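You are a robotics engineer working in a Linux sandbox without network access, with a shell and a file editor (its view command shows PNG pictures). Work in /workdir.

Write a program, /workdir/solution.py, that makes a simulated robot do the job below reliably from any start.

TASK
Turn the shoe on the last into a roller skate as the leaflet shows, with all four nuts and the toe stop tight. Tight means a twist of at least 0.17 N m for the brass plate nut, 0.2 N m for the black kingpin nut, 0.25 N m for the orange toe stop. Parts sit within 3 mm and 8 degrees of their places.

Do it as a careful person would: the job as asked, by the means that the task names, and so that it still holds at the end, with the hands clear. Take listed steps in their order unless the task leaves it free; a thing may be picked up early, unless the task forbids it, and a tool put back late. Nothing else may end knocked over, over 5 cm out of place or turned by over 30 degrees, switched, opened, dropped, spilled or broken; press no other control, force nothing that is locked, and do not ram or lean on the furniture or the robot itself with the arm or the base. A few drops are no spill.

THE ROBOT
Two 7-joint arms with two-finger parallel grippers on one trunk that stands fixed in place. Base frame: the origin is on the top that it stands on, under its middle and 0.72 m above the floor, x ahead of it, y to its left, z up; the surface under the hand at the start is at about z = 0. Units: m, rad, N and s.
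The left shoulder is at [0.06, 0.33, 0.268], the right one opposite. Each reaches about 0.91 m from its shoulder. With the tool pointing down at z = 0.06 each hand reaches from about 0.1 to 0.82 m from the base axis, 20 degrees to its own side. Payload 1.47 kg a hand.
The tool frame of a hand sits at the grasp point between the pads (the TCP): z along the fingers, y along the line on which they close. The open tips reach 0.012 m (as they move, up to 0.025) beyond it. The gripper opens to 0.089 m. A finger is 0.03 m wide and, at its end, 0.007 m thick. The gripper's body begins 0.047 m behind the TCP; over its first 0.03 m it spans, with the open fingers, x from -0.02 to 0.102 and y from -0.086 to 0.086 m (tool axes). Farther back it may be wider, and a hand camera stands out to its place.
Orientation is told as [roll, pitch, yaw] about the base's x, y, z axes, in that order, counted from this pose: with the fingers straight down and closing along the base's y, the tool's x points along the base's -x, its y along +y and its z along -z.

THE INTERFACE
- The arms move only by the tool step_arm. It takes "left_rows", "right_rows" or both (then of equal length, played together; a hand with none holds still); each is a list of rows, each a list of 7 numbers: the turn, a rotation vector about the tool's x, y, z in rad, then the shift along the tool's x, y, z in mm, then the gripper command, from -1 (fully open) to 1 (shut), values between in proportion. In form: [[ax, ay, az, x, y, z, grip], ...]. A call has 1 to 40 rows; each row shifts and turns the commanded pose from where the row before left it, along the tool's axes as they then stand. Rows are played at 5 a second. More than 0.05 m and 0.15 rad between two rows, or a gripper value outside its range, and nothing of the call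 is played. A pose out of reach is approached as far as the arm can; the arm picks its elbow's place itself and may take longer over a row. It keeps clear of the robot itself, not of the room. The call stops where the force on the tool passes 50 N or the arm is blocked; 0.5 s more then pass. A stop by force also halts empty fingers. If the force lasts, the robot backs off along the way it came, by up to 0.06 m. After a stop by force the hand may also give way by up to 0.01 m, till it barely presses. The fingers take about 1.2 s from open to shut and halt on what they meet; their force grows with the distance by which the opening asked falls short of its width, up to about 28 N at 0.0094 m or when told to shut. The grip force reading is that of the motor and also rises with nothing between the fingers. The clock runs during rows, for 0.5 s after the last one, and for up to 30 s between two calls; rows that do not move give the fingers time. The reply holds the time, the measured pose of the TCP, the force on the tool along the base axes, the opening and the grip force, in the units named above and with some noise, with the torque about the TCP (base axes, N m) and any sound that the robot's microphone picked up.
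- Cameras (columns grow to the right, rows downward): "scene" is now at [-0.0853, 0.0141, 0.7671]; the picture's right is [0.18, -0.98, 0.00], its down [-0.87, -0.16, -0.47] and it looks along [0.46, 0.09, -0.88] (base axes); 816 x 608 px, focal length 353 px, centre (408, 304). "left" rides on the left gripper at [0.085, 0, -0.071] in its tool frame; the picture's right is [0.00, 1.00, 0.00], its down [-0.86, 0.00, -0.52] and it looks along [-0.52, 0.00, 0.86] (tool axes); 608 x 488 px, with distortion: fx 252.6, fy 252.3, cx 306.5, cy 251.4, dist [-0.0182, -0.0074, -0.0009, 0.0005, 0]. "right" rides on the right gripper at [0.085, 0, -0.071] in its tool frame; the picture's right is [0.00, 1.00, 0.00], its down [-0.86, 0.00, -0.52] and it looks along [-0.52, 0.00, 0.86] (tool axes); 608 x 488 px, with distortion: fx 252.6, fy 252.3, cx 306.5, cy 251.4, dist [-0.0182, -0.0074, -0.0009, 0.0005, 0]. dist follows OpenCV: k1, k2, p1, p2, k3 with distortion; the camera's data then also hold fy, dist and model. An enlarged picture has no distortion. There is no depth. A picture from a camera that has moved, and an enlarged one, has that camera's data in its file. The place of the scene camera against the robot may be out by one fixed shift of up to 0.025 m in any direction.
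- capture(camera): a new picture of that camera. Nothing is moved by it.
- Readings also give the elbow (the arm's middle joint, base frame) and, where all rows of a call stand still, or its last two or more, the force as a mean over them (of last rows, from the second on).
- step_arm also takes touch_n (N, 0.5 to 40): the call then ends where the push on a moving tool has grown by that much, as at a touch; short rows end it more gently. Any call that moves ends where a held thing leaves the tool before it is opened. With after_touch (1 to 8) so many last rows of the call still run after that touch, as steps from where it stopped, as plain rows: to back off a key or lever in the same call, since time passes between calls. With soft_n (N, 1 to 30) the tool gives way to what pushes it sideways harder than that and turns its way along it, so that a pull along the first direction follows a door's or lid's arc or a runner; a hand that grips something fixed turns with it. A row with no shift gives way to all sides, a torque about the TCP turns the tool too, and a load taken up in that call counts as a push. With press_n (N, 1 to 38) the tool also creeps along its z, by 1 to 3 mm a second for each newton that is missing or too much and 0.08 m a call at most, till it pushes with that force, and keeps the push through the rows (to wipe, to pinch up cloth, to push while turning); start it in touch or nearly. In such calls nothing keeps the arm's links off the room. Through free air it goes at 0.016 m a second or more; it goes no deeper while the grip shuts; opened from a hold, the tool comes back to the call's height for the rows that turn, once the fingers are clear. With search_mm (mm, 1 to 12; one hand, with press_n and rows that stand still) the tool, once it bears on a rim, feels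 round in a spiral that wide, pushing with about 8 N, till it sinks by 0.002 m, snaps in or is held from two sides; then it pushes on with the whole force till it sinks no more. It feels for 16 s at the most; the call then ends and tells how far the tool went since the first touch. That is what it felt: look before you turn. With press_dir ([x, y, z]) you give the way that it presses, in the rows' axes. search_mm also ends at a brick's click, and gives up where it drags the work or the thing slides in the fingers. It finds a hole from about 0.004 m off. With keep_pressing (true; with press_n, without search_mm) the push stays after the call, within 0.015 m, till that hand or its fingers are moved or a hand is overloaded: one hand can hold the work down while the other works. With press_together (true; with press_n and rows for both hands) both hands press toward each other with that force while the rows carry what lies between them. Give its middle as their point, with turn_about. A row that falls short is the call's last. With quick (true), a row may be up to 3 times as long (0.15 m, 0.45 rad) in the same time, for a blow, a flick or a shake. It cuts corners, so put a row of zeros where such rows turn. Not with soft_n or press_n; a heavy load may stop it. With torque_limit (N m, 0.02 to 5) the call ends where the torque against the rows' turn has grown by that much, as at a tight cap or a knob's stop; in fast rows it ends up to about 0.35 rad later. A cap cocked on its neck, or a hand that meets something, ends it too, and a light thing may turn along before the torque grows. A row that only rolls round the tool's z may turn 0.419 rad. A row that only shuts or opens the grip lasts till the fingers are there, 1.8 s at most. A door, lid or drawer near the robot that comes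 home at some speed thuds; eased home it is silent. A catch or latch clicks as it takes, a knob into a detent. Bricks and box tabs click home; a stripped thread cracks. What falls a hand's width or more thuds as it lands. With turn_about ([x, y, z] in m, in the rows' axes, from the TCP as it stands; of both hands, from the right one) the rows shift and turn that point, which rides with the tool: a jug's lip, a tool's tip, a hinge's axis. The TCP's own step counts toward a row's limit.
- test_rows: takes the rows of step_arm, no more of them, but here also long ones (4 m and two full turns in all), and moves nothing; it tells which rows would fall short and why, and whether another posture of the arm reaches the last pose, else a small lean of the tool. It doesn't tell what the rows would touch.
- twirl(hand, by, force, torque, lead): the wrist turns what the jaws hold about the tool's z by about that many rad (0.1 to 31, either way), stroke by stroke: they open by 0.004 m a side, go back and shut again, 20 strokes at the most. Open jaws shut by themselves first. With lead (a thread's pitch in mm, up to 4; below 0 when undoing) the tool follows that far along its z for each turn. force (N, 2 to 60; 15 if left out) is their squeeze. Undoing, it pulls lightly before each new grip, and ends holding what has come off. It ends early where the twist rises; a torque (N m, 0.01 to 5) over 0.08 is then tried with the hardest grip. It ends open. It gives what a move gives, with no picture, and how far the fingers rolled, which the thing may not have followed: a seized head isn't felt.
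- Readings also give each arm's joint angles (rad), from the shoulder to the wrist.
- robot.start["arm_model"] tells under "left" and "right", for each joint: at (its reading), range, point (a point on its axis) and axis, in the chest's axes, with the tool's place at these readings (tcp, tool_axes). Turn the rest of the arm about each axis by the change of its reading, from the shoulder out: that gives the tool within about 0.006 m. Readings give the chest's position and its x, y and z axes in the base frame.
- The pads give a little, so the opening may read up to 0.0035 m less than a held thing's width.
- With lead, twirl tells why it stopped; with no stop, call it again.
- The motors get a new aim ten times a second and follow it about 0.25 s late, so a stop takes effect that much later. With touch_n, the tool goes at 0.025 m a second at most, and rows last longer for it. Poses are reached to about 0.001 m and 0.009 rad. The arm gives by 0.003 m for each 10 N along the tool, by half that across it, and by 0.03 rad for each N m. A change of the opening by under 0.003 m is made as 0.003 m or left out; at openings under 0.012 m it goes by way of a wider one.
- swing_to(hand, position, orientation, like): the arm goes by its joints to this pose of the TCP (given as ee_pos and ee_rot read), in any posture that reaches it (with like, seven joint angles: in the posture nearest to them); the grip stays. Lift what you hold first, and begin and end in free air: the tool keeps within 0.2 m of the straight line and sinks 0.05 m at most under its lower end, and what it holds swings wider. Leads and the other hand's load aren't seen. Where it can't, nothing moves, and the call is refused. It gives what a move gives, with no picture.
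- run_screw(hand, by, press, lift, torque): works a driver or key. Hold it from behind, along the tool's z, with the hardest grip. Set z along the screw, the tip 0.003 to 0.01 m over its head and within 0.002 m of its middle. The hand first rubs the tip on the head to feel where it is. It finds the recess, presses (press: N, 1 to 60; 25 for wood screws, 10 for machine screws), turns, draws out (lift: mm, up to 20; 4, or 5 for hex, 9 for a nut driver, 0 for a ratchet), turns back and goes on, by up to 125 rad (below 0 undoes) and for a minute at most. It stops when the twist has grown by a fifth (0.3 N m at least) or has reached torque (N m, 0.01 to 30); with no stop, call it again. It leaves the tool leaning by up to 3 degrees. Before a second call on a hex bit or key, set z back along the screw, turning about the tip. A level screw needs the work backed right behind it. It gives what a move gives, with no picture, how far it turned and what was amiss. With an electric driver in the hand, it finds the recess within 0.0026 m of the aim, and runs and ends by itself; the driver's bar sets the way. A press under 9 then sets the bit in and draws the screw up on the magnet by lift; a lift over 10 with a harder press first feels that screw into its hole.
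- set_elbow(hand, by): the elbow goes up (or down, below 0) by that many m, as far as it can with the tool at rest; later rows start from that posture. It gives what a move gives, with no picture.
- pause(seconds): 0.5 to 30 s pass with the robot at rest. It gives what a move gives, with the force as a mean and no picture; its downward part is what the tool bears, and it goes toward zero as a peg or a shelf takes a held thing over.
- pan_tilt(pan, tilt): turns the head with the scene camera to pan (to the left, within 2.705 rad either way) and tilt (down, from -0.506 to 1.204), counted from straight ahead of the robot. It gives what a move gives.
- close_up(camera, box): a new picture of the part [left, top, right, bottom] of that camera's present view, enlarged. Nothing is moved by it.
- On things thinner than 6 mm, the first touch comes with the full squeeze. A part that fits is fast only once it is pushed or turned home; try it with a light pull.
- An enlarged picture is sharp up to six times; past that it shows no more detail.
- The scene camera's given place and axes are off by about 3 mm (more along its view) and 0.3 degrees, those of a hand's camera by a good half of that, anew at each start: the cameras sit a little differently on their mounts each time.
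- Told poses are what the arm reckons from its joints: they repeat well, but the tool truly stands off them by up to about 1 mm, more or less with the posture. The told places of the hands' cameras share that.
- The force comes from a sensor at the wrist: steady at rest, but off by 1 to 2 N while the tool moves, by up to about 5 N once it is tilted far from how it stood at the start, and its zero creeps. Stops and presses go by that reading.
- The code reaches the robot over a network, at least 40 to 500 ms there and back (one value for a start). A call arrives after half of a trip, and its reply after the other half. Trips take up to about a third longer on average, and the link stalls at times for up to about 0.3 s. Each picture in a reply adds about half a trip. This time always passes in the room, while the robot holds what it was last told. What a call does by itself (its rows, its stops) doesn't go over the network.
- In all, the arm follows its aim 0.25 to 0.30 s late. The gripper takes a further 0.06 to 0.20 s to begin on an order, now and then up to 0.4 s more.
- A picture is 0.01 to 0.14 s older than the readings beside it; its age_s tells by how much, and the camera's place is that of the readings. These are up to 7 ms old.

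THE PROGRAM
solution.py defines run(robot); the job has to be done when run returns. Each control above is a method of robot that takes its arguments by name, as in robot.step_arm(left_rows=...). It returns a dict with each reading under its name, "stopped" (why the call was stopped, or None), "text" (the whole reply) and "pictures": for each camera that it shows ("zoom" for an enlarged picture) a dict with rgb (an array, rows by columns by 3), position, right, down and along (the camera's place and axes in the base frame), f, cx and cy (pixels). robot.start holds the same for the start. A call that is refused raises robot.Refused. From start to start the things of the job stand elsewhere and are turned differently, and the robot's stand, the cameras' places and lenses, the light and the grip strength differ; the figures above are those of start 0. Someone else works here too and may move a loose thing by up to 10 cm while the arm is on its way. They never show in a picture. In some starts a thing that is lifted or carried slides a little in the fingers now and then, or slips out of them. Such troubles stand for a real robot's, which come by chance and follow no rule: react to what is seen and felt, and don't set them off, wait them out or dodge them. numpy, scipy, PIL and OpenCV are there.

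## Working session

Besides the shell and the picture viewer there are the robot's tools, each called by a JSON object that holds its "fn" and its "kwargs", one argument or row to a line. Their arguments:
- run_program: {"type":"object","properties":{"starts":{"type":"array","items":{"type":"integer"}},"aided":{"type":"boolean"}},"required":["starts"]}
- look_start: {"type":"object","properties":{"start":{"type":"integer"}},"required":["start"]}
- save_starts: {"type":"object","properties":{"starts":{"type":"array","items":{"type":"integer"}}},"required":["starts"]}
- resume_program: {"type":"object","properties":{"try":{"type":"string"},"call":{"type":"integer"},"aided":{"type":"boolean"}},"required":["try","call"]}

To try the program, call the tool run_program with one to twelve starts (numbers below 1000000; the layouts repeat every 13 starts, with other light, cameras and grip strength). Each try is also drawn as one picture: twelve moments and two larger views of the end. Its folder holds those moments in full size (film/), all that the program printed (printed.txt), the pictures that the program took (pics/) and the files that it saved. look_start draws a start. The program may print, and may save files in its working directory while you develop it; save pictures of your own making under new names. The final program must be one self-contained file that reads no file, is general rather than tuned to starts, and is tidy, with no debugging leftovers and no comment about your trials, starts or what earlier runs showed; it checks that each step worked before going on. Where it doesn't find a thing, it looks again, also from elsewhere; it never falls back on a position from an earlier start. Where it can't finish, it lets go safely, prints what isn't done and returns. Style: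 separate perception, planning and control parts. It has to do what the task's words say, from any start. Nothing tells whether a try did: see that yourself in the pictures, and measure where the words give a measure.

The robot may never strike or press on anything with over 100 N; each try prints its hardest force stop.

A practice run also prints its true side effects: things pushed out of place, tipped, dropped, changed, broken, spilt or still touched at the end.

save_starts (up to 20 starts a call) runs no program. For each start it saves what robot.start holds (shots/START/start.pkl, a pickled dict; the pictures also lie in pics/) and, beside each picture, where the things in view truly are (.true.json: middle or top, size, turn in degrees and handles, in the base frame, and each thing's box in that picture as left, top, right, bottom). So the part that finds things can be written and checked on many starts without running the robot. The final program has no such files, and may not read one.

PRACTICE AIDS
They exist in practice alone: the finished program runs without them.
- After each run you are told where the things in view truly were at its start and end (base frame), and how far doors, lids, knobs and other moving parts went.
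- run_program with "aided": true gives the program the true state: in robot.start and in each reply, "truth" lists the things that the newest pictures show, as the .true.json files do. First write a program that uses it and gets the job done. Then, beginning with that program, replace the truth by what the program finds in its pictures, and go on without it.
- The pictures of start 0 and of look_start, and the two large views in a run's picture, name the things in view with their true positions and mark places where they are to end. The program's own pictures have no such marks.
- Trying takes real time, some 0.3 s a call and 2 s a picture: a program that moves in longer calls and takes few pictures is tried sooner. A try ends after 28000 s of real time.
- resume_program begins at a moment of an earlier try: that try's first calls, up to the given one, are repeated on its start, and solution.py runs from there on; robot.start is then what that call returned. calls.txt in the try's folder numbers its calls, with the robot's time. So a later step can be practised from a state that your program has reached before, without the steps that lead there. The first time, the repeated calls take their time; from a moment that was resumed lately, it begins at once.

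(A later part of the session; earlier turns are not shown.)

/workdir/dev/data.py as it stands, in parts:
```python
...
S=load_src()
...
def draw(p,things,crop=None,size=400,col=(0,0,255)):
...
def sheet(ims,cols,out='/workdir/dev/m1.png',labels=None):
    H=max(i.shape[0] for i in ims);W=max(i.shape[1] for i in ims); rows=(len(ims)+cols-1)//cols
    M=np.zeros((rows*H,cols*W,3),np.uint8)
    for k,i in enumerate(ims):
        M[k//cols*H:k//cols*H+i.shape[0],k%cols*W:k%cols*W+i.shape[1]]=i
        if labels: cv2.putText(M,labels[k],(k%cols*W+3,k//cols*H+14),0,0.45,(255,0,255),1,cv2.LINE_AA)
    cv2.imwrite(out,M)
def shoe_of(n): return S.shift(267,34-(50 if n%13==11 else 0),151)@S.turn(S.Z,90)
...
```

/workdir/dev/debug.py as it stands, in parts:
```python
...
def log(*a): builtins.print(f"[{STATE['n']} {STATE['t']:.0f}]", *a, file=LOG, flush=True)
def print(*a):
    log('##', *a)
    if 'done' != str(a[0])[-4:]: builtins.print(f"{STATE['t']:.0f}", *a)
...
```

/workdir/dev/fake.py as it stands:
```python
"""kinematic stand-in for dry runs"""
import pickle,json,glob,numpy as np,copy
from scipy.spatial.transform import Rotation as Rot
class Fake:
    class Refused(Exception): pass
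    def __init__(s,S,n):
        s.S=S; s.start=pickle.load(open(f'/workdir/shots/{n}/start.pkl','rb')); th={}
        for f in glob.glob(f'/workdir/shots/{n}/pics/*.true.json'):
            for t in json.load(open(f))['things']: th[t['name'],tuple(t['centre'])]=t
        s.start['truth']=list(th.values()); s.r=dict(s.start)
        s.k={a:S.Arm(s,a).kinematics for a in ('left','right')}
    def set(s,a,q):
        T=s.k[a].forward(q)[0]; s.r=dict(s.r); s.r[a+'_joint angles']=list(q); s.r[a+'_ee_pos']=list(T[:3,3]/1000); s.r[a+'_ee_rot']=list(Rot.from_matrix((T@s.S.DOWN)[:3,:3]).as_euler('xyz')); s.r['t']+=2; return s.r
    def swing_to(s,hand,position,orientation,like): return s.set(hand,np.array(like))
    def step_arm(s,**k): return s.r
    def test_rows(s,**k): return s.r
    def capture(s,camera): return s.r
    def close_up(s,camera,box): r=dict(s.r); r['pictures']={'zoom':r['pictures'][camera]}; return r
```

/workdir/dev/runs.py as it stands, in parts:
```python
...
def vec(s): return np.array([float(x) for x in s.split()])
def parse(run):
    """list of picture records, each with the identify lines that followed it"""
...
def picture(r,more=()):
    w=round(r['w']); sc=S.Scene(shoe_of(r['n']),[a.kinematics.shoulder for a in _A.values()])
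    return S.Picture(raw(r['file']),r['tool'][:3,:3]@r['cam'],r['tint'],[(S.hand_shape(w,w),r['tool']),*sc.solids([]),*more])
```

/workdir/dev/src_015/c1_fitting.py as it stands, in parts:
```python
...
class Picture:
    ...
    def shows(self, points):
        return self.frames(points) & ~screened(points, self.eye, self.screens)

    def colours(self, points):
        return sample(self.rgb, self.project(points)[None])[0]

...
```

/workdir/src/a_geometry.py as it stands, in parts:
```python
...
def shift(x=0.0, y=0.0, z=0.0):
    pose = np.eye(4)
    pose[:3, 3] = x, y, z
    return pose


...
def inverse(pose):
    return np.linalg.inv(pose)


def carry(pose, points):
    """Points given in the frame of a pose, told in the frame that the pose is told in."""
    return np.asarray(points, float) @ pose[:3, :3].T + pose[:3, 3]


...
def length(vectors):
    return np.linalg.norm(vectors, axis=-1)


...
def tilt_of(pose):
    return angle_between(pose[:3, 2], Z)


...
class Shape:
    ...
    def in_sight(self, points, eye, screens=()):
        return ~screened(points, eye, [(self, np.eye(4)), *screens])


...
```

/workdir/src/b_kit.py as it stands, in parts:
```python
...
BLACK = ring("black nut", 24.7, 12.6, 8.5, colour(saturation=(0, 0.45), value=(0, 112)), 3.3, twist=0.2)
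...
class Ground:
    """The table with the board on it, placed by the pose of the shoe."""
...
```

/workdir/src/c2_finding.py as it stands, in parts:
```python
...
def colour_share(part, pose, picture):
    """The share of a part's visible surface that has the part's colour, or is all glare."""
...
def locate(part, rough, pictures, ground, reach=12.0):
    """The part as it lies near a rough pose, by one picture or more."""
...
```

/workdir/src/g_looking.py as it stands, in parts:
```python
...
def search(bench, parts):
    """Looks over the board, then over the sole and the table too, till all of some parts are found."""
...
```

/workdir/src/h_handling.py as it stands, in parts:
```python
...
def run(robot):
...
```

```bash
cd /workdir; cat > dev/t_pin.py <<'E'
import re,sys,glob,collections,numpy as np
D=collections.defaultdict(list)
for f in sorted(glob.glob(f'/workdir/runs/01[4-9]_start*/log.txt')+glob.glob('/workdir/runs/02*_start*/log.txt')):
    for l in open(f):
        m=re.search(r'find_on_pin (.*?)( at the \w+)? \[(.*?)\] \[.*?\] q (\S+) ERR \[(.*?)\]',l)
        if m:
            e=np.array([float(x) for x in m[5].split()]); D[m[1],bool(np.linalg.norm(e[:2])<8)].append((float(m[4]),float(m[3].split()[2]),e[2]))
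for k in sorted(D):
    v=np.array(D[k]); print(k,len(v),'q',np.percentile(v[:,0],[0,10,50,100]).round(2),'h',np.percentile(v[:,1],[0,50,90,100]).round(1),'errz',np.percentile(v[:,2],[0,50,100]).round(1) if k[1] else '')
E
python3 dev/t_pin.py; grep -h "measure_plate" runs/017_start*/log.txt | wc -l; grep -h "identify" runs/017_start*/log.txt | grep -- "-> black nut" | awk '{print}' | grep -v "ERR \[ *-\?[0-3]\.[0-9]* *-\?[0-3]\." | cut -c1-170
```

```text
('black nut', False) 7 q [0.02 0.08 0.2  0.26] h [-1.   0.4  2.6  5.7] errz 
('black nut', True) 26 q [0.7  0.86 0.94 1.07] h [0.2 1.  1.5 8.7] errz [-0.1  0.7  1.4]
('brass nut', False) 21 q [0.03 0.04 0.08 0.18] h [-2.  -0.8  0.9 14.7] errz 
('brass nut', True) 51 q [0.34 0.57 0.77 0.82] h [-1.1  0.   0.7  1. ] errz [-0.8  0.7  1.8]
('green spacer', True) 12 q [0.5  0.55 0.66 0.69] h [-1.7 -0.6  0.5  0.6] errz [-1.9 -0.8  0.4]
('plate', True) 24 q [0.81 0.82 0.86 0.9 ] h [-0.6 -0.1  0.2  0.3] errz [-0.2  0.5  0.9]
('red cushion', False) 2 q [0.11 0.11 0.12 0.12] h [-1.2 -0.8 -0.4 -0.3] errz 
('red cushion', True) 34 q [0.91 0.93 0.95 1.01] h [-0.7  0.1  0.6  1.5] errz [-1.3 -0.5  0.5]
('retainer', True) 26 q [0.77 0.78 0.85 0.92] h [-0.7  0.   0.5  0.6] errz [-1.  -0.3  0.3]
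('toe stop', False) 33 q [0.04 0.04 0.08 0.13] h [-1.1  0.9  4.6  9.3] errz 
('toe stop', True) 9 q [0.35 0.61 0.86 0.9 ] h [-1.3  0.9  1.2  1.4] errz [-0.8  1.4  1.9]
('truck', False) 10 q [0.15 0.15 0.16 0.18] h [ 0. 14. 23. 31.] errz 
('truck', True) 35 q [0.45 0.67 0.76 0.81] h [-0.2  0.3  2.1  9.8] errz [-1.   0.   0.6]
('white cushion', False) 2 q [0.17 0.18 0.23 0.28] h [0.2 2.2 3.8 4.2] errz 
('white cushion', True) 37 q [0.06 0.1  0.79 1.02] h [-1.   0.4  1.  18.6] errz [-1.9 -0.5 46.4]
102
[27 42] identify 6 at [415.4 105.6  20. ] x1 -> black nut [416.4 110.7  23.4] tilt 89 hd 19 q 0.39 ERR [ 136.4 -117.3    6.4] true tilt 0 yaw -38.0 cpu 0.5
[421 735] identify 4 at [273.4 363.6  20. ] x1 -> black nut [284.6 364.   24.8] tilt 0 hd 0 q 0.58 ERR [-0.4 51.   7.8] true tilt 0 yaw -151.0 cpu 0.9
[451 767] identify 4 at [236.8 -34.3 160. ] x1 -> black nut [241.7 -32.3 164.1] tilt 81 hd 179 q 0.40 ERR [ -38.3 -260.3  147.1] true tilt 0 yaw -38.0 cpu 0.3
[494 814] identify 4 at [286.6 432.2  21. ] x1 -> black nut [288.7 426.4  24.8] tilt 0 hd 0 q 0.43 ERR [  3.7 113.4   7.8] true tilt 0 yaw -151.0 cpu 0.5
[504 827] identify 4 at [299.4 575.6  20. ] x1 -> black nut [297.9 567.3  13.2] tilt 80 hd 85 q 0.37 ERR [ 12.9 254.3  -3.8] true tilt 0 yaw -151.0 cpu 0.3
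[535 858] identify 4 at [287.4 353.6  20. ] x1 -> black nut [286.6 361.4  24.8] tilt 0 hd 0 q 0.40 ERR [ 1.6 48.4  7.8] true tilt 0 yaw -151.0 cpu 0.7
[603 931] identify 4 at [238.8 -32.3 160. ] x1 -> black nut [240.7 -32.5 163.4] tilt 89 hd 167 q 0.48 ERR [ -39.3 -260.5  146.4] true tilt 0 yaw -38.0 cpu 0.3
[755 1065] identify 4 at [219.4 575.6  20. ] x1 -> black nut [214.9 574.2  13.5] tilt 52 hd 180 q 0.39 ERR [-70.1 261.2  -3.5] true tilt 0 yaw -151.0 cpu 0.3
[861 1195] identify 4 at [236.8 -36.3 160. ] x1 -> black nut [241.3 -32.5 164.1] tilt 81 hd 179 q 0.44 ERR [ -38.7 -260.5  147.1] true tilt 0 yaw -38.0 cpu 0.3
[1225 1589] identify 4 at [238.8 -34.3 160. ] x1 -> black nut [241.4 -32.4 164.1] tilt 81 hd 179 q 0.42 ERR [ -38.6 -260.4  147.1] true tilt 0 yaw -38.0 cpu 0.3
[1264 1634] identify 4 at [286.  431.5  21. ] x1 -> black nut [288.7 426.2  24.8] tilt 0 hd 0 q 0.45 ERR [  3.7 113.2   7.8] true tilt 0 yaw -151.0 cpu 0.5
[1281 1652] identify 4 at [286.7 430.1  21. ] x1 -> black nut [287.1 426.8  24.8] tilt 0 hd 0 q 0.48 ERR [  2.1 113.8   7.8] true tilt 0 yaw -151.0 cpu 0.9
[1300 1669] identify 4 at [271.4 363.6  20. ] x1 -> black nut [282.7 364.5  24.8] tilt 0 hd 0 q 0.57 ERR [-2.3 51.5  7.8] true tilt 0 yaw -151.0 cpu 0.3
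[350 591] identify 4 at [269.6 362.   20. ] x1 -> black nut [280.8 365.5  24.8] tilt 0 hd 0 q 0.41 ERR [100.8 127.5   7.8] true tilt 0 yaw -19.0 cpu 0.5
[30 42] identify 6 at [414.7 106.6  20. ] x1 -> black nut [415.1 111.5  23.4] tilt 89 hd 18 q 0.39 ERR [  13.1 -260.5    6.4] true tilt 0 yaw -161.0 cpu 0.5
[100 140] identify 6 at [302.7 364.6  20. ] x1 -> black nut [290.7 367.1  24.8] tilt 0 hd 0 q 0.52 ERR [-111.3   -4.9    7.8] true tilt 0 yaw -161.0 cpu 0.7
[411 692] identify 3 at [286.7 428.6  20. ] x1 -> black nut [285.3 427.9  30.8] tilt 87 hd 84 q 0.41 ERR [-116.7   55.9   13.8] true tilt 0 yaw -161.0 cpu 0.3
[30 39] identify 6 at [414.6 104.9  20. ] x1 -> black nut [415.  110.8  23.5] tilt 88 hd 17 q 0.38 ERR [  42.  -290.2    6.5] true tilt 0 yaw 7.0 cpu 0.5
[30 44] identify 6 at [415.7 106.5  20. ] x1 -> black nut [416.1 113.3  23.5] tilt 88 hd 17 q 0.37 ERR [ -14.9 -114.7    6.5] true tilt 0 yaw 18.0 cpu 0.2
[371 670] identify 4 at [301.7 364.5  20. ] x1 -> black nut [292.4 364.9  24.8] tilt 0 hd 0 q 0.59 ERR [28.4 45.9  7.8] true tilt 0 yaw 77.0 cpu 0.5
[128 168] identify 6 at [303.8 364.2  20. ] x1 -> black nut [292.9 363.6  24.8] tilt 0 hd 0 q 0.48 ERR [96.9  2.6  7.8] true tilt 0 yaw -107.0 cpu 0.7
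[28 39] identify 6 at [414.8 107.   20. ] x1 -> black nut [415.5 111.   23.4] tilt 89 hd 18 q 0.38 ERR [ 100.5 -155.     6.4] true tilt 0 yaw -126.0 cpu 0.5
[291 530] identify 5 at [302.8 437.   20. ] x1 -> black nut [293.9 434.   24.8] tilt 0 hd 0 q 0.65 ERR [-164.1   21.     7.8] true tilt 0 yaw -122.0 cpu 0.3
[30 40] identify 6 at [417.8 105.8  20. ] x1 -> black nut [417.5 112.   23.5] tilt 88 hd 17 q 0.37 ERR [-60.5 -97.   11.5] true tilt 90 yaw -90.0 cpu 0.5
[63 72] identify 6 at [ 365.  -311.7   20. ] x1 -> black nut [ 364.7 -312.6   20.8] tilt 18 hd 128 q 0.57 ERR [-113.3 -521.6    8.8] true tilt 90 yaw -90.0 cpu 0.8
[72 78] identify 6 at [ 363.  -311.7   20. ] x1 -> black nut [ 364.4 -310.7   19.7] tilt 12 hd 10 q 0.53 ERR [-113.6 -519.7    7.7] true tilt 90 yaw -90.0 cpu 0.8
[88 94] identify 6 at [ 331.  -125.7   20. ] x1 -> black nut [ 331.1 -125.3   19.9] tilt 13 hd -6 q 0.48 ERR [-146.9 -334.3    7.9] true tilt 90 yaw -90.0 cpu 0.8
[490 761] identify 4 at [291.8 387.8  20. ] x1 -> black nut [284.  376.2  24.8] tilt 0 hd 0 q 0.45 ERR [107.  115.2   7.8] true tilt 0 yaw 26.0 cpu 0.7
[31 39] identify 6 at [415.7 105.8  20. ] x1 -> black nut [417.2 111.3  23.4] tilt 89 hd 19 q 0.37 ERR [ 201.2 -190.7    6.4] true tilt 0 yaw -97.0 cpu 0.5
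[52 50] identify 6 at [ 191.7 -242.2   20. ] x1 -> black nut [ 206.2 -227.9   24.6] tilt 53 hd -153 q 0.44 ERR [  -9.8 -529.9    7.6] true tilt 0 yaw -97.0 cpu 0.5
[461 740] identify 2 at [287.7 365.8  20. ] x1 -> black nut [279.2 364.4  30.9] tilt 84 hd 49 q 0.36 ERR [ 68.2 -56.6  13.9] true tilt 0 yaw 61.0 cpu 0.3
[262 468] identify 6 at [ 196.  -185.4   20. ] x1 -> black nut [ 198.6 -194.1   24.2] tilt 79 hd -84 q 0.54 ERR [ -85.4 -382.1    7.2] true tilt 0 yaw -131.0 cpu 0.8
[275 480] identify 6 at [ 306.1 -271.3   20. ] x1 -> black nut [ 305.7 -285.3   24.7] tilt 71 hd -78 q 0.59 ERR [  21.7 -473.3    7.7] true tilt 0 yaw -131.0 cpu 0.5
[276 480] identify 6 at [ 264.1 -283.3   20. ] x1 -> black nut [ 266.9 -295.5   24.7] tilt 71 hd -78 q 0.76 ERR [ -17.1 -483.5    7.7] true tilt 0 yaw -131.0 cpu 0.5
[291 502] identify 6 at [302.  384.6  20. ] x1 -> black nut [291.4 381.1  24.8] tilt 0 hd 0 q 0.53 ERR [-61.6 143.1   7.8] true tilt 0 yaw 141.0 cpu 0.7
[314 534] identify 6 at [286.3 319.9  21. ] x1 -> black nut [284.9 314.2  24.8] tilt 0 hd 0 q 0.43 ERR [-68.1  76.2   7.8] true tilt 0 yaw 141.0 cpu 0.9
[413 699] identify 6 at [ 196.  -185.4   20. ] x1 -> black nut [ 198.6 -194.    24.2] tilt 80 hd -85 q 0.40 ERR [ -85.4 -382.     7.2] true tilt 0 yaw -131.0 cpu 0.8
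[425 713] identify 6 at [ 306.1 -271.3   20. ] x1 -> black nut [ 311.5 -283.6   24.7] tilt 71 hd -67 q 0.49 ERR [  27.5 -471.6    7.7] true tilt 0 yaw -131.0 cpu 0.5
[426 713] identify 6 at [ 264.1 -283.3   20. ] x1 -> black nut [ 266.8 -295.5   24.7] tilt 71 hd -78 q 0.77 ERR [ -17.2 -483.5    7.7] true tilt 0 yaw -131.0 cpu 0.5
[441 735] identify 6 at [302.  384.6  20. ] x1 -> black nut [291.4 381.1  24.8] tilt 0 hd 0 q 0.57 ERR [-61.6 143.1   7.8] true tilt 0 yaw 141.0 cpu 0.8
[31 43] identify 6 at [414.6 107.8  20. ] x1 -> black nut [414.9 112.1  23.5] tilt 89 hd 83 q 0.43 ERR [ 215.9 -123.9    6.5] true tilt 0 yaw -132.0 cpu 0.4
[46 54] identify 6 at [ 230.6 -196.2   20. ] x1 -> black nut [ 231.8 -194.9   21. ] tilt 19 hd -3 q 0.44 ERR [  32.8 -430.9    4. ] true tilt 0 yaw -132.0 cpu 0.8
[559 974] identify 2 at [248.6 -28.4 160. ] x1 -> black nut [245.2 -31.5 169.3] tilt 81 hd 84 q 0.39 ERR [-17.8  -6.5 -40.7] true tilt 0 yaw -144.0 cpu 0.3
[560 974] identify 2 at [232.6  95.6 160. ] x1 -> black nut [238.4 100.9 163.5] tilt 88 hd 29 q 0.61 ERR [-24.6 125.9 -46.5] true tilt 0 yaw -144.0 cpu 0.3
```

```bash
cd /workdir/dev; grep -H "find_on_pin white" ../runs/01[4-9]_start*/log.txt | awk '{for(i=1;i<=NF;i++) if($i=="q" && $(i+1)<0.6) print}' | cut -c1-190; cat > t_v3.py <<'E'
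from runs import *
ims=[];lab=[]
def add(run,calls):
    R=parse(run); n=R[0]['n']; g=S.Ground(shoe_of(n))
    for r in R:
        if r['call'] in calls and not r['wide']:
            p=picture(r); at=vec(re.search(r'at \[([^\]]*)\]',r['ids'][0])[1])
            a=S.locate(S.BLACK,S.shift(*at),[p],g,13); b=S.locate(S.RETAINER,S.shift(*at),[p],g,13)
            ims.append(draw(p,[(S.BLACK.shape,a.pose)],2.6,300)); lab.append(f"{run[-2:]} {r['call']} {a.quality:.2f} ret {b.quality:.2f}")
add('017_start39',(421,494,1281)); add('017_start42',(100,411)); add('017_start44',(371,535)); add('017_start46',(291,)); add('017_start50',(276,291,314,295)); add('017_start47',(63,88)); add('017_start51',(560,))
sheet(ims,5,labels=lab)
E
python3 t_v3.py
```

```text
../runs/015_start38/log.txt:[640 1036] find_on_pin white cushion at the toe [-0.1  0.5  0.1] [-0.6  0.1 -0. ] q 0.12 ERR [ 6.5 -2.  27.9] true tilt 0 yaw -60.0 cpu 0.4
../runs/015_start38/log.txt:[642 1037] find_on_pin white cushion at the toe [-0.1  0.9  0.3] [-0.3  0.   0. ] q 0.12 ERR [ 6.9 -2.  28.1] true tilt 0 yaw -60.0 cpu 0.4
../runs/015_start38/log.txt:[644 1042] find_on_pin white cushion at the toe [ 0.  -0.3 18.6] [ 0.6 -0.3  0. ] q 0.07 ERR [ 5.7 -2.1 46.4] true tilt 0 yaw -60.0 cpu 0.4
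../runs/015_start38/log.txt:[761 1172] find_on_pin white cushion at the toe [-0.   0.8  0.5] [-0.3  0.1 -0. ] q 0.14 ERR [ 6.8 -2.1 28.3] true tilt 0 yaw -60.0 cpu 0.4
../runs/015_start38/log.txt:[763 1178] find_on_pin white cushion at the toe [-0.1 -0.  15.7] [-0.1  0.   0. ] q 0.07 ERR [ 6.  -1.9 43.5] true tilt 0 yaw -60.0 cpu 0.4
../runs/015_start38/log.txt:[885 1310] find_on_pin white cushion at the toe [-0.   0.8  0.4] [-0.3  0.1 -0. ] q 0.12 ERR [ 6.8 -2.1 28.2] true tilt 0 yaw -60.0 cpu 0.4
../runs/015_start38/log.txt:[887 1316] find_on_pin white cushion at the toe [-0.1 -0.  15.6] [-0.3  0.2 -0. ] q 0.06 ERR [ 6.  -1.9 43.4] true tilt 0 yaw -60.0 cpu 0.4
../runs/015_start38/log.txt:[917 1357] find_on_pin white cushion at the toe [0.  0.8 0.5] [-0.3  0.2 -0. ] q 0.12 ERR [ 6.8 -2.1 28.3] true tilt 0 yaw -60.0 cpu 0.4
../runs/015_start38/log.txt:[919 1363] find_on_pin white cushion at the toe [ 0.   0.1 -0.2] [-0.2 -0.  -0. ] q 0.07 ERR [ 6.1 -2.1 27.6] true tilt 0 yaw -60.0 cpu 0.4
../runs/017_start43/log.txt:[468 783] find_on_pin white cushion at the toe [ 0.2 -0.1  4.2] [-0.1  0.1 -0. ] q 0.17 ERR [  0.2 114.9   3.3] true tilt 0 yaw -47.0 cpu 0.4
../runs/017_start43/log.txt:[470 788] find_on_pin white cushion at the toe [-0.1  0.2  0.2] [ 0.1 -0.6 -0. ] q 0.28 ERR [  0.5 115.1  -0.7] true tilt 0 yaw -47.0 cpu 0.4
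```

View /workdir/dev/m1.png

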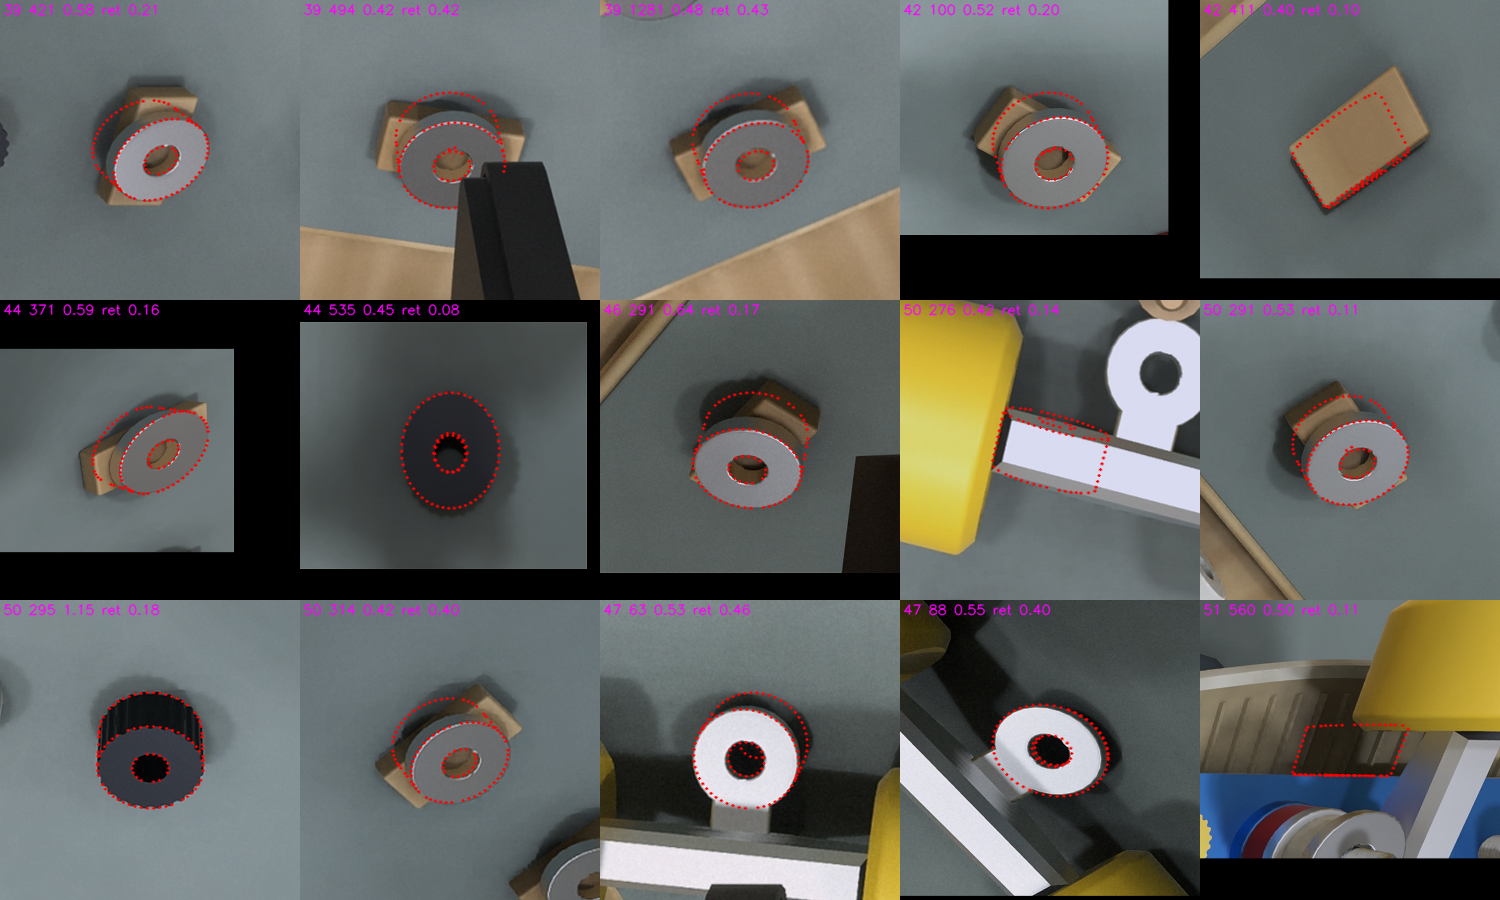

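```bash
cd /workdir/dev; cat > t_col.py <<'E'
from runs import *
import sys
from multiprocessing import Pool
P={p.name:p for p in (*S.RINGS,S.TOE_STOP)}
def work(run):
    R=parse(run); n=R[0]['n']; g=S.Ground(shoe_of(n)); out=[]
    for r in R:
        if r['wide'] or not r['ids'] or not r['ids'][0].startswith('identify'): continue
        m=re.search(r'at \[([^\]]*)\] x(\d) -> (.*?) \[([^\]]*)\] tilt (\d+).* q (\S+) (ERR \[([^\]]*)\])?',r['ids'][0])
        if not m or m[3] not in P or not m[8]: continue
        part=P[m[3]]; p=picture(r); th=S.locate(part,S.shift(*vec(m[4])),[p],g,6)
        pts=part.shape.skin; pts=S.carry(th.pose,pts[part.shape.in_sight(pts,S.carry(S.inverse(th.pose),p.eye))]); pts=pts[p.shows(pts)]
        if len(pts)<10: continue
        hsv=cv2.cvtColor(np.float32(p.colours(pts))[None],cv2.COLOR_RGB2HSV)[0]
        out.append(dict(run=run,call=r['call'],part=m[3],q=float(m[6]),q2=th.quality,true=S.length(vec(m[8]))<6,share=S.colour_share(part,th.pose,p),hsv=hsv,tilt=S.tilt_of(th.pose)))
    return out
runs=[os.path.basename(d) for d in sorted(glob.glob('/workdir/runs/01[57]_start*'))]
with Pool(2) as pool: D=sum(pool.map(work,runs,1),[])
pickle.dump(D,open('col.pkl','wb'))
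E
time python3 t_col.py; cat > t_col2.py <<'E'
import pickle,numpy as np
D=pickle.load(open('col.pkl','rb'))
for part in sorted({d['part'] for d in D}):
    for t in (True,False):
        E=[d for d in D if d['part']==part and d['true']==t]
        if E: print(part,t,len(E),'share',np.percentile([d['share'] for d in E],[0,2,10,50,90,100]).round(2),'q',np.percentile([d['q'] for d in E],[0,2,10,50,90,100]).round(2),'V50',np.percentile([np.median(d['hsv'][:,2]) for d in E],[0,2,10,50,90,98,100]).round())
E
python3 t_col2.py
```

```text
black nut True 171 share [0.66 0.82 0.93 0.96 1.   1.  ] q [0.45 0.57 0.69 0.82 1.02 1.15] V50 [18. 26. 34. 52. 66. 71. 81.]
black nut False 166 share [0.04 0.22 0.32 0.58 0.92 1.  ] q [0.36 0.36 0.38 0.45 0.62 1.07] V50 [ 46.  53.  61.  95. 126. 154. 189.]
brass nut True 194 share [0.35 0.4  0.51 0.81 0.9  0.96] q [0.45 0.58 0.66 0.86 0.99 1.13] V50 [ 77.  81.  96. 123. 229. 248. 267.]
brass nut False 77 share [0.09 0.2  0.4  0.77 0.98 1.  ] q [0.36 0.36 0.38 0.44 0.63 0.96] V50 [ 58.  87. 112. 145. 183. 210. 217.]
green spacer True 77 share [0.27 0.44 0.58 0.68 0.77 0.82] q [0.52 0.55 0.68 0.8  0.87 0.95] V50 [ 59.  64.  70.  81.  97. 122. 134.]
green spacer False 1 share [0.61 0.61 0.61 0.61 0.61 0.61] q [0.74 0.74 0.74 0.74 0.74 0.74] V50 [95. 95. 95. 95. 95. 95. 95.]
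red cushion True 150 share [0.35 0.46 0.55 0.7  0.77 0.92] q [0.48 0.54 0.68 0.79 0.93 0.99] V50 [ 87.  93. 105. 125. 154. 165. 182.]
retainer True 163 share [0.57 0.66 0.72 0.81 0.85 0.9 ] q [0.37 0.42 0.55 0.73 0.81 0.94] V50 [ 87.  93. 104. 123. 143. 155. 161.]
retainer False 67 share [0.   0.1  0.45 0.81 0.97 1.  ] q [0.36 0.37 0.4  0.5  0.65 0.74] V50 [ 29.  76.  97. 150. 224. 246. 251.]
toe stop True 120 share [0.69 0.74 0.8  0.89 0.96 1.  ] q [0.37 0.43 0.67 0.78 0.83 0.88] V50 [ 85. 131. 170. 202. 222. 228. 232.]
toe stop False 4 share [0.93 0.93 0.94 0.97 0.98 0.98] q [0.44 0.44 0.44 0.55 0.66 0.66] V50 [135. 136. 141. 171. 205. 211. 212.]
white cushion True 209 share [0.24 0.41 0.58 0.73 0.9  0.98] q [0.42 0.51 0.71 0.87 1.01 1.08] V50 [ 81. 110. 124. 150. 180. 210. 224.]
white cushion False 26 share [0.53 0.54 0.67 0.82 0.97 1.  ] q [0.36 0.38 0.4  0.48 0.55 0.57] V50 [120. 122. 127. 159. 219. 239. 242.]
real	2m25.372s
user	4m42.032s
sys	0m1.293s
```

```bash
cd /workdir/dev; cp -r ../src src_017; cat > t_col3.py <<'E'
import pickle,numpy as np
D=pickle.load(open('col.pkl','rb'))
for vmax,smax in ((112,.45),(95,.45),(85,.45),(78,.45),(85,.35)):
  for name,f in (('old',lambda s:min(1,.3+s)),('new',lambda s:min(1,.1+1.4*s))):
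    out=[]
    for t in (True,False):
        E=[d for d in D if d['part']=='black nut' and d['true']==t]
        q=[d['q']/min(1,.3+d['share'])*f(np.mean((d['hsv'][:,2]<=vmax)&(d['hsv'][:,1]<=smax))) for d in E]
        out.append(f"{np.percentile(q,[0,2,10,50,90]).round(2)} pass {np.mean(np.array(q)>.36):.2f}")
    print(vmax,smax,name,*out)
for part in ('brass nut','retainer','white cushion','red cushion','green spacer'):
    out=[]
    for t in (True,False):
        E=[d for d in D if d['part']==part and d['true']==t]
        q=[d['q']/min(1,.3+d['share'])*min(1,.1+1.4*d['share']) for d in E]
        if q: out.append(f"{np.percentile(q,[0,2,10,50,90]).round(2)} pass {np.mean(np.array(q)>.36):.2f}")
    print(part,*out)
for t in (True,False):
    E=[d for d in D if d['part']=='brass nut' and d['true']==t]
    print(t,'hue',np.percentile([np.median(d['hsv'][:,0]) for d in E],[0,2,10,25,50,75,90,100]).round(),'sat',np.percentile([np.median(d['hsv'][:,1]) for d in E],[0,2,10,25,50,75,90,100]).round(2),'tilt>50',np.mean([d['tilt']>50 for d in E]))
E
python3 t_col3.py
```

```text
112 0.45 old [0.45 0.57 0.69 0.82 1.02] pass 1.00 [0.36 0.36 0.38 0.45 0.62] pass 0.97
112 0.45 new [0.45 0.57 0.69 0.82 1.02] pass 1.00 [0.22 0.35 0.37 0.45 0.62] pass 0.94
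95 0.45 old [0.45 0.57 0.68 0.82 1.02] pass 1.00 [0.15 0.21 0.3  0.4  0.56] pass 0.72
95 0.45 new [0.45 0.57 0.69 0.82 1.02] pass 1.00 [0.05 0.12 0.24 0.38 0.56] pass 0.64
85 0.45 old [0.45 0.57 0.68 0.81 1.02] pass 1.00 [0.11 0.14 0.24 0.37 0.54] pass 0.54
85 0.45 new [0.45 0.57 0.69 0.81 1.02] pass 1.00 [0.04 0.06 0.13 0.35 0.53] pass 0.47
78 0.45 old [0.4  0.57 0.67 0.81 1.01] pass 1.00 [0.11 0.14 0.19 0.35 0.51] pass 0.43
78 0.45 new [0.41 0.57 0.68 0.81 1.02] pass 1.00 [0.04 0.05 0.09 0.3  0.49] pass 0.36
85 0.35 old [0.45 0.52 0.67 0.81 1.02] pass 1.00 [0.11 0.13 0.2  0.35 0.53] pass 0.48
85 0.35 new [0.45 0.51 0.67 0.81 1.02] pass 1.00 [0.04 0.05 0.1  0.32 0.52] pass 0.40
brass nut [0.41 0.57 0.66 0.86 1.  ] pass 1.00 [0.22 0.33 0.37 0.44 0.63] pass 0.92
retainer [0.37 0.42 0.57 0.73 0.81] pass 1.00 [0.17 0.28 0.39 0.5  0.64] pass 0.94
white cushion [0.34 0.48 0.71 0.88 1.01] pass 1.00 [0.36 0.38 0.4  0.48 0.55] pass 0.96
red cushion [0.44 0.53 0.69 0.81 0.94] pass 1.00
green spacer [0.44 0.54 0.68 0.81 0.88] pass 1.00 [0.78 0.78 0.78 0.78 0.78] pass 1.00
True hue [33. 34. 40. 43. 45. 48. 54. 63.] sat [0.07 0.17 0.31 0.39 0.5  0.59 0.64 0.72] tilt>50 0.07731958762886598
False hue [ 35.  37.  40.  43.  46.  51. 205. 213.] sat [0.03 0.12 0.2  0.22 0.47 0.66 0.73 0.77] tilt>50 0.7662337662337663
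```

```bash
cd /workdir; ls; wc -l src/*; cat src/h_handling.py
```

```text
dev
pics
runs
shots
solution.py
src
start0
  275 src/a_geometry.py
  181 src/b_kit.py
  170 src/c1_fitting.py
  312 src/c2_finding.py
  200 src/d_motion.py
  178 src/e_grasping.py
  186 src/f_arm.py
  195 src/g_looking.py
  305 src/h_handling.py
 2002 total


# =================================================================================================
# Control: taking, placing and screwing
# =================================================================================================

WRIST_SWEEP = 2.6           # rad either way


def rise(bench):
    """Lifts the hand straight up till it is clear of everything."""
    arm, room = bench.arm, bench.room()
    boxes = hand_boxes(arm.width, arm.load)
    for height in range(0, 150, 10):
        tool = shift(z=height) @ arm.aim
        if room.clearance(boxes, tool) > 25 and tool[2, 3] > 75:
            break
    if height and arm.move(tool, 20):
        raise Trouble(f"the {arm.side} hand does not come clear")


def plan_grasp(bench, arm, thing, seat, wanted=None):
    return best_grasp(bench.room(arm, thing), thing, seat, bench.scene.place_for(seat), arm.joints, wanted)


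def look_closely(bench, arms, thing):
    """Looks at a loose thing and at what lies around it, with the first of some arms that can;
    returns the enlarged picture."""
    for arm in arms:
        bench.use(arm)
        if bench.view(thing.place, 170 if thing.part in RINGS else 210):
            look_round(bench)
            return examine(bench, thing)
    raise Trouble(f"the {thing.part.name} cannot be looked at")


def get_ready(bench, thing, seat):
    """Brings the handier arm in front of a thing, looking at it on the way; returns the grasp."""
    arm = bench.arm_for(thing.place)
    first = look_closely(bench, (arm, bench.other(arm)), thing)
    arm = bench.arm
    grasp = plan_grasp(bench, arm, thing, seat)
    if grasp is None or grasp.cost > 7:
        rival = plan_grasp(bench, bench.other(arm), thing, seat)
        if rival is not None and (grasp is None or rival.cost + 2 < grasp.cost):
            arm = bench.other(arm)
            first = look_closely(bench, [arm], thing)
            grasp = plan_grasp(bench, arm, thing, seat)
    seen_twice = False
    for _ in range(8):
        if grasp is None:
            break
        arm.grip(grasp.opening)
        way, angle = gap_between(arm.tool, grasp.before)
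        in_front = seen_twice and way < 22 and angle < 18
        if in_front and arm.can_reach(grasp.tool):
            return grasp
        if not in_front and arm.go(bench.room(), grasp.ready):
            examine(bench, thing, [first])
            seen_twice = True
        else:
            thing.failed.append(grasp.tool)
        grasp = plan_grasp(bench, arm, thing, seat, grasp.tool)
    raise Trouble(f"there is no way to take the {thing.part.name}")


def close_on(arm, tool, load):
    """Goes straight in to a tool pose and shuts the jaws on a part."""
    part, opening = load.part, arm.opening
    stopped = arm.move(tool @ shift(z=-45), 25) or arm.settle(tool @ shift(z=-14))
    stopped = stopped or arm.move(arm.aim @ shift(z=carry(inverse(arm.tool), place_of(tool))[2]), 3, touch_n=4)
    if stopped and gap_between(arm.tool, tool)[0] > 2.5:
        raise Trouble(f"the fingers met something on their way to the {part.name}")
    if stopped:
        arm.move(arm.aim @ shift(z=-0.7))
    arm.grip(0)
    if not -2.5 < arm.width - load.width < 3.2:
        arm.grip(opening)
        raise Trouble(f"the jaws did not get the {part.name}")
    miss = carry(inverse(arm.tool), place_of(tool)) * (1, 0, 1)
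    arm.load = Thing(part, shift(*miss) @ load.pose)


def take(bench, seat):
    """Picks up a part for a seat."""
    scene, part = bench.scene, seat.part
    if scene.missing(part):
        search(bench, [part])
    if not scene.lying(part):
        raise Trouble(f"no {part.name} is to be found")
    thing = min(scene.lying(part), key=lambda thing: (thing.setbacks, -thing.quality))
    thing.setbacks += 1                     # it counts only if the thing is left lying
    grasp = get_ready(bench, thing, seat)
    arm = bench.arm
    try:
        close_on(arm, grasp.tool, grasp.load)
    except Trouble:
        thing.failed.append(grasp.tool)
        arm.move(grasp.before, 20)
        raise
    scene.loose.remove(thing)
    if arm.move(shift(z=15) @ arm.aim, 8, touch_n=15) or arm.move(grasp.after, 20):
        raise Trouble(f"the {part.name} does not come away")


def put_down(bench):
    """Lays what the hand holds on a free spot of the board."""
    arm, room = bench.arm, bench.room()
    for tool, posture in itertools.islice(put_downs(room, arm.load, place_of(arm.tool)), 12):
        if arm.go(room, posture) and arm.can_reach(tool):
            arm.move(shift(z=14) @ tool, 10, touch_n=7) or arm.move(shift(z=-2) @ tool, 3, touch_n=4)
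            bench.scene.add(Thing(arm.load.part, arm.tool @ arm.load.pose))
            arm.let_go(2 * RELEASE)
            arm.move(arm.aim @ shift(z=-50), 15)
            return
    raise Trouble(f"there is no place for the {arm.load.part.name}")


def bring_over(bench, seat):
    """Carries the load above its pin; returns the tool pose at which it will come to rest on it, or
    None if it cannot go on as it is held."""
    arm, room, place = bench.arm, bench.room(), bench.scene.place_for(seat)
    for looked in (False, True, True):
        for tool, posture in itertools.islice(seatings(room, seat, place, arm.load, arm.joints), 4):
            way, angle = gap_between(arm.tool, hover_over(tool, arm.load))
            if looked and way < 30 and angle < 25:
                return tool
            if arm.go(room, posture):
                look_at_load(bench)
                break
        else:
            break
    return None


def lower(arm, seat, tool):
    """Lowers the load down its pin, feeling for the hole where it meets a rim.

    A nut stops so little below the tip of its pin that it is always tried sideways.  One that
    sinks past its thread is upside down.
    """
    def left():
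        return arm.tool[2, 3] - tool[2, 3]

    part, held = seat.part, False
    for _ in range(3):
        arm.move(shift(z=-left() - 4.5) @ arm.aim, 3, touch_n=4)
        if left() > 2.5 or (part.twist and left() > -3.3):
            felt = arm.play([arm.row()] * 5, press_n=6, search_mm=4, press_dir=(-arm.tool[2, :3]).tolist())
            held = "held from two sides" in (felt or "")
        if left() <= -3.3:
            if part.twist:
                arm.load = Thing(part, arm.load.pose @ turn(X, 180))
            raise Trouble(f"the {part.name} does not come to rest where it should")
        if left() <= 2.5 and (held or not part.twist):
            return
    if part.twist or left() > seat.entry - 6:
        raise Trouble(f"the {part.name} does not go on its pin")


def put_on(bench, seat):
    """Puts the load on its pin and lets go; False if it cannot go on as it is held."""
    arm, tool = bench.arm, bring_over(bench, seat)
    if tool is None:
        return False
    above = shift(z=seat.entry - seat.landing + 6) @ tool
    if sum(gap_between(arm.aim, hover_over(tool, arm.load))) > 6:
        arm.move(hover_over(tool, arm.load), 15)
    if arm.settle(above):
        raise Trouble(f"the {seat.part.name} met something above its pin")
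    lower(arm, seat, tool)
    arm.let_go()
    return True


def take_hold_on_pin(bench, seat, height):
    """Grips a part that sits on its pin at a height; returns the tool pose at which it is seated."""
    arm, room, place = bench.arm, bench.room(), bench.scene.place_for(seat)
    arm.grip(seat.part.width + RELEASE)
    for _, hold in sorted(holds(seat.part), key=lambda choice: choice[0])[:4]:
        load = Thing(seat.part, inverse(hold))
        for tool, posture in itertools.islice(seatings(room, seat, place, load, arm.joints), 2):
            if arm.go(room, posture):
                close_on(arm, shift(z=height - seat.landing) @ tool, load)
                return tool
    raise Trouble(f"the {seat.name} is out of reach")


def screw_down(bench, seat):
    """Turns the nut that the open jaws stand around, stroke by stroke, till it is tight."""
    arm, part = bench.arm, seat.part
    axis = bench.scene.skate @ shift(seat.pose[0, 3], 0, seat.tips + finger_reach(part.width))

    def stroke(angle, pitch, step):
        count = max(1, int(np.ceil(abs(angle) / step)))
        return [arm.row(shift(z=pitch * angle / count / (2 * np.pi)) @ spin(angle / count * Z))] * count

    def take_anew(roll):
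        arm.grip(part.width + 5)
        centred = axis @ turn(Z, heading_of(inverse(axis) @ arm.aim @ DOWN)) @ DOWN
        rows = arm.rows_to(centred, 5) + stroke(min(roll - arm.roll, 0), 0, 0.41)
        if arm.play(rows):
            raise Trouble(f"the fingers met something beside the {seat.name}")
        arm.grip(0)
        if abs(arm.width - part.width) > 2.5:
            arm.grip(part.width + 5)
            raise Trouble(f"the {seat.name} is not between the jaws")

    twist, snug = 1.35 * part.twist, False
    for _ in range(20):
        take_anew(1.0 if snug else -WRIST_SWEEP)
        if not snug:
            snug = "torque" in (arm.play(stroke(WRIST_SWEEP - arm.roll, 1.2 * PITCH, 0.41), torque_limit=0.1) or "")
        elif "torque" in (arm.play(stroke(1.2, 0, 0.04), torque_limit=twist) or ""):
            arm.grip(part.width + 5)
            return
        else:
            twist, snug = max(twist - 0.015, 1.15 * part.twist), False
    arm.grip(part.width + 5)
    raise Trouble(f"the {seat.name} does not get tight")


# =================================================================================================
# Control: the job
# =================================================================================================

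def free_hand(bench):
    """Brings the hand clear and lays down what it holds."""
    rise(bench)
    if bench.arm.load is not None:
        put_down(bench)


def attempt(bench, seat, height):
    """Fits a loose part or, if it is on its pin at some height already, finishes it there; False if
    the part has to be laid down and taken anew."""
    free_hand(bench)
    if height is None:
        take(bench, seat)
        if not put_on(bench, seat):
            return False
    else:
        tool = take_hold_on_pin(bench, seat, height)
        if height > seat.landing + 1:
            lower(bench.arm, seat, tool)
        bench.arm.let_go()
    if seat.part.twist:
        screw_down(bench, seat)
    return True


def do_step(bench, seat):
    """Does one step of the leaflet and makes sure of it."""
    scene, part = bench.scene, seat.part
    height, troubles = None, 0
    for _ in range(14):
        known = len(scene.lying(part)) + (height is not None)
        try:
            finished = attempt(bench, seat, height)
            free_hand(bench)
            if not finished:
                continue
            height = height_on_pin(bench, seat, 0.3)
            if height is not None and height < 2.5:
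                scene.fitted.append(seat)
                return
            raise Trouble(f"the {part.name} is not seen in its place")
        except Trouble as trouble:
            print(f"{seat.name}: {trouble}")
            troubles += 1
        if troubles > 6:
            break
        try:
            free_hand(bench)
            if scene.fitted:
                measure_plate(bench)
            astray = scene.missing(part) or len(scene.lying(part)) < known
            height = height_on_pin(bench, seat, 0.45) if astray else None
        except Trouble as trouble:
            print(f"{seat.name}: {trouble}")
    raise Trouble(f"the {seat.name} could not be fitted")


def run(robot):
    bench = None
    try:
        bench = Bench(robot)
        for arm in bench.arms[::-1]:
            measure_shoe(bench, arm)
            arm.grip(36)
        search(bench, (*LARGE, *RINGS))
        for seat in LEAFLET:
            do_step(bench, seat)
            if seat.part in (PLATE, BRASS, BLACK):
                measure_plate(bench)
            print(f"{seat.name}: done")
    except (Trouble, robot.Refused) as trouble:
        print(f"Stopped: {trouble}.")
        print("Not done: " + ", ".join(seat.name for seat in LEAFLET[len(bench.scene.fitted) if bench else 0:]) + ".")
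    if bench is not None and bench.arm is not None:
        try:
            free_hand(bench)
            bench.park(bench.arm)
        except (Trouble, robot.Refused) as trouble:
            print(f"The hand is not clear: {trouble}.")
```

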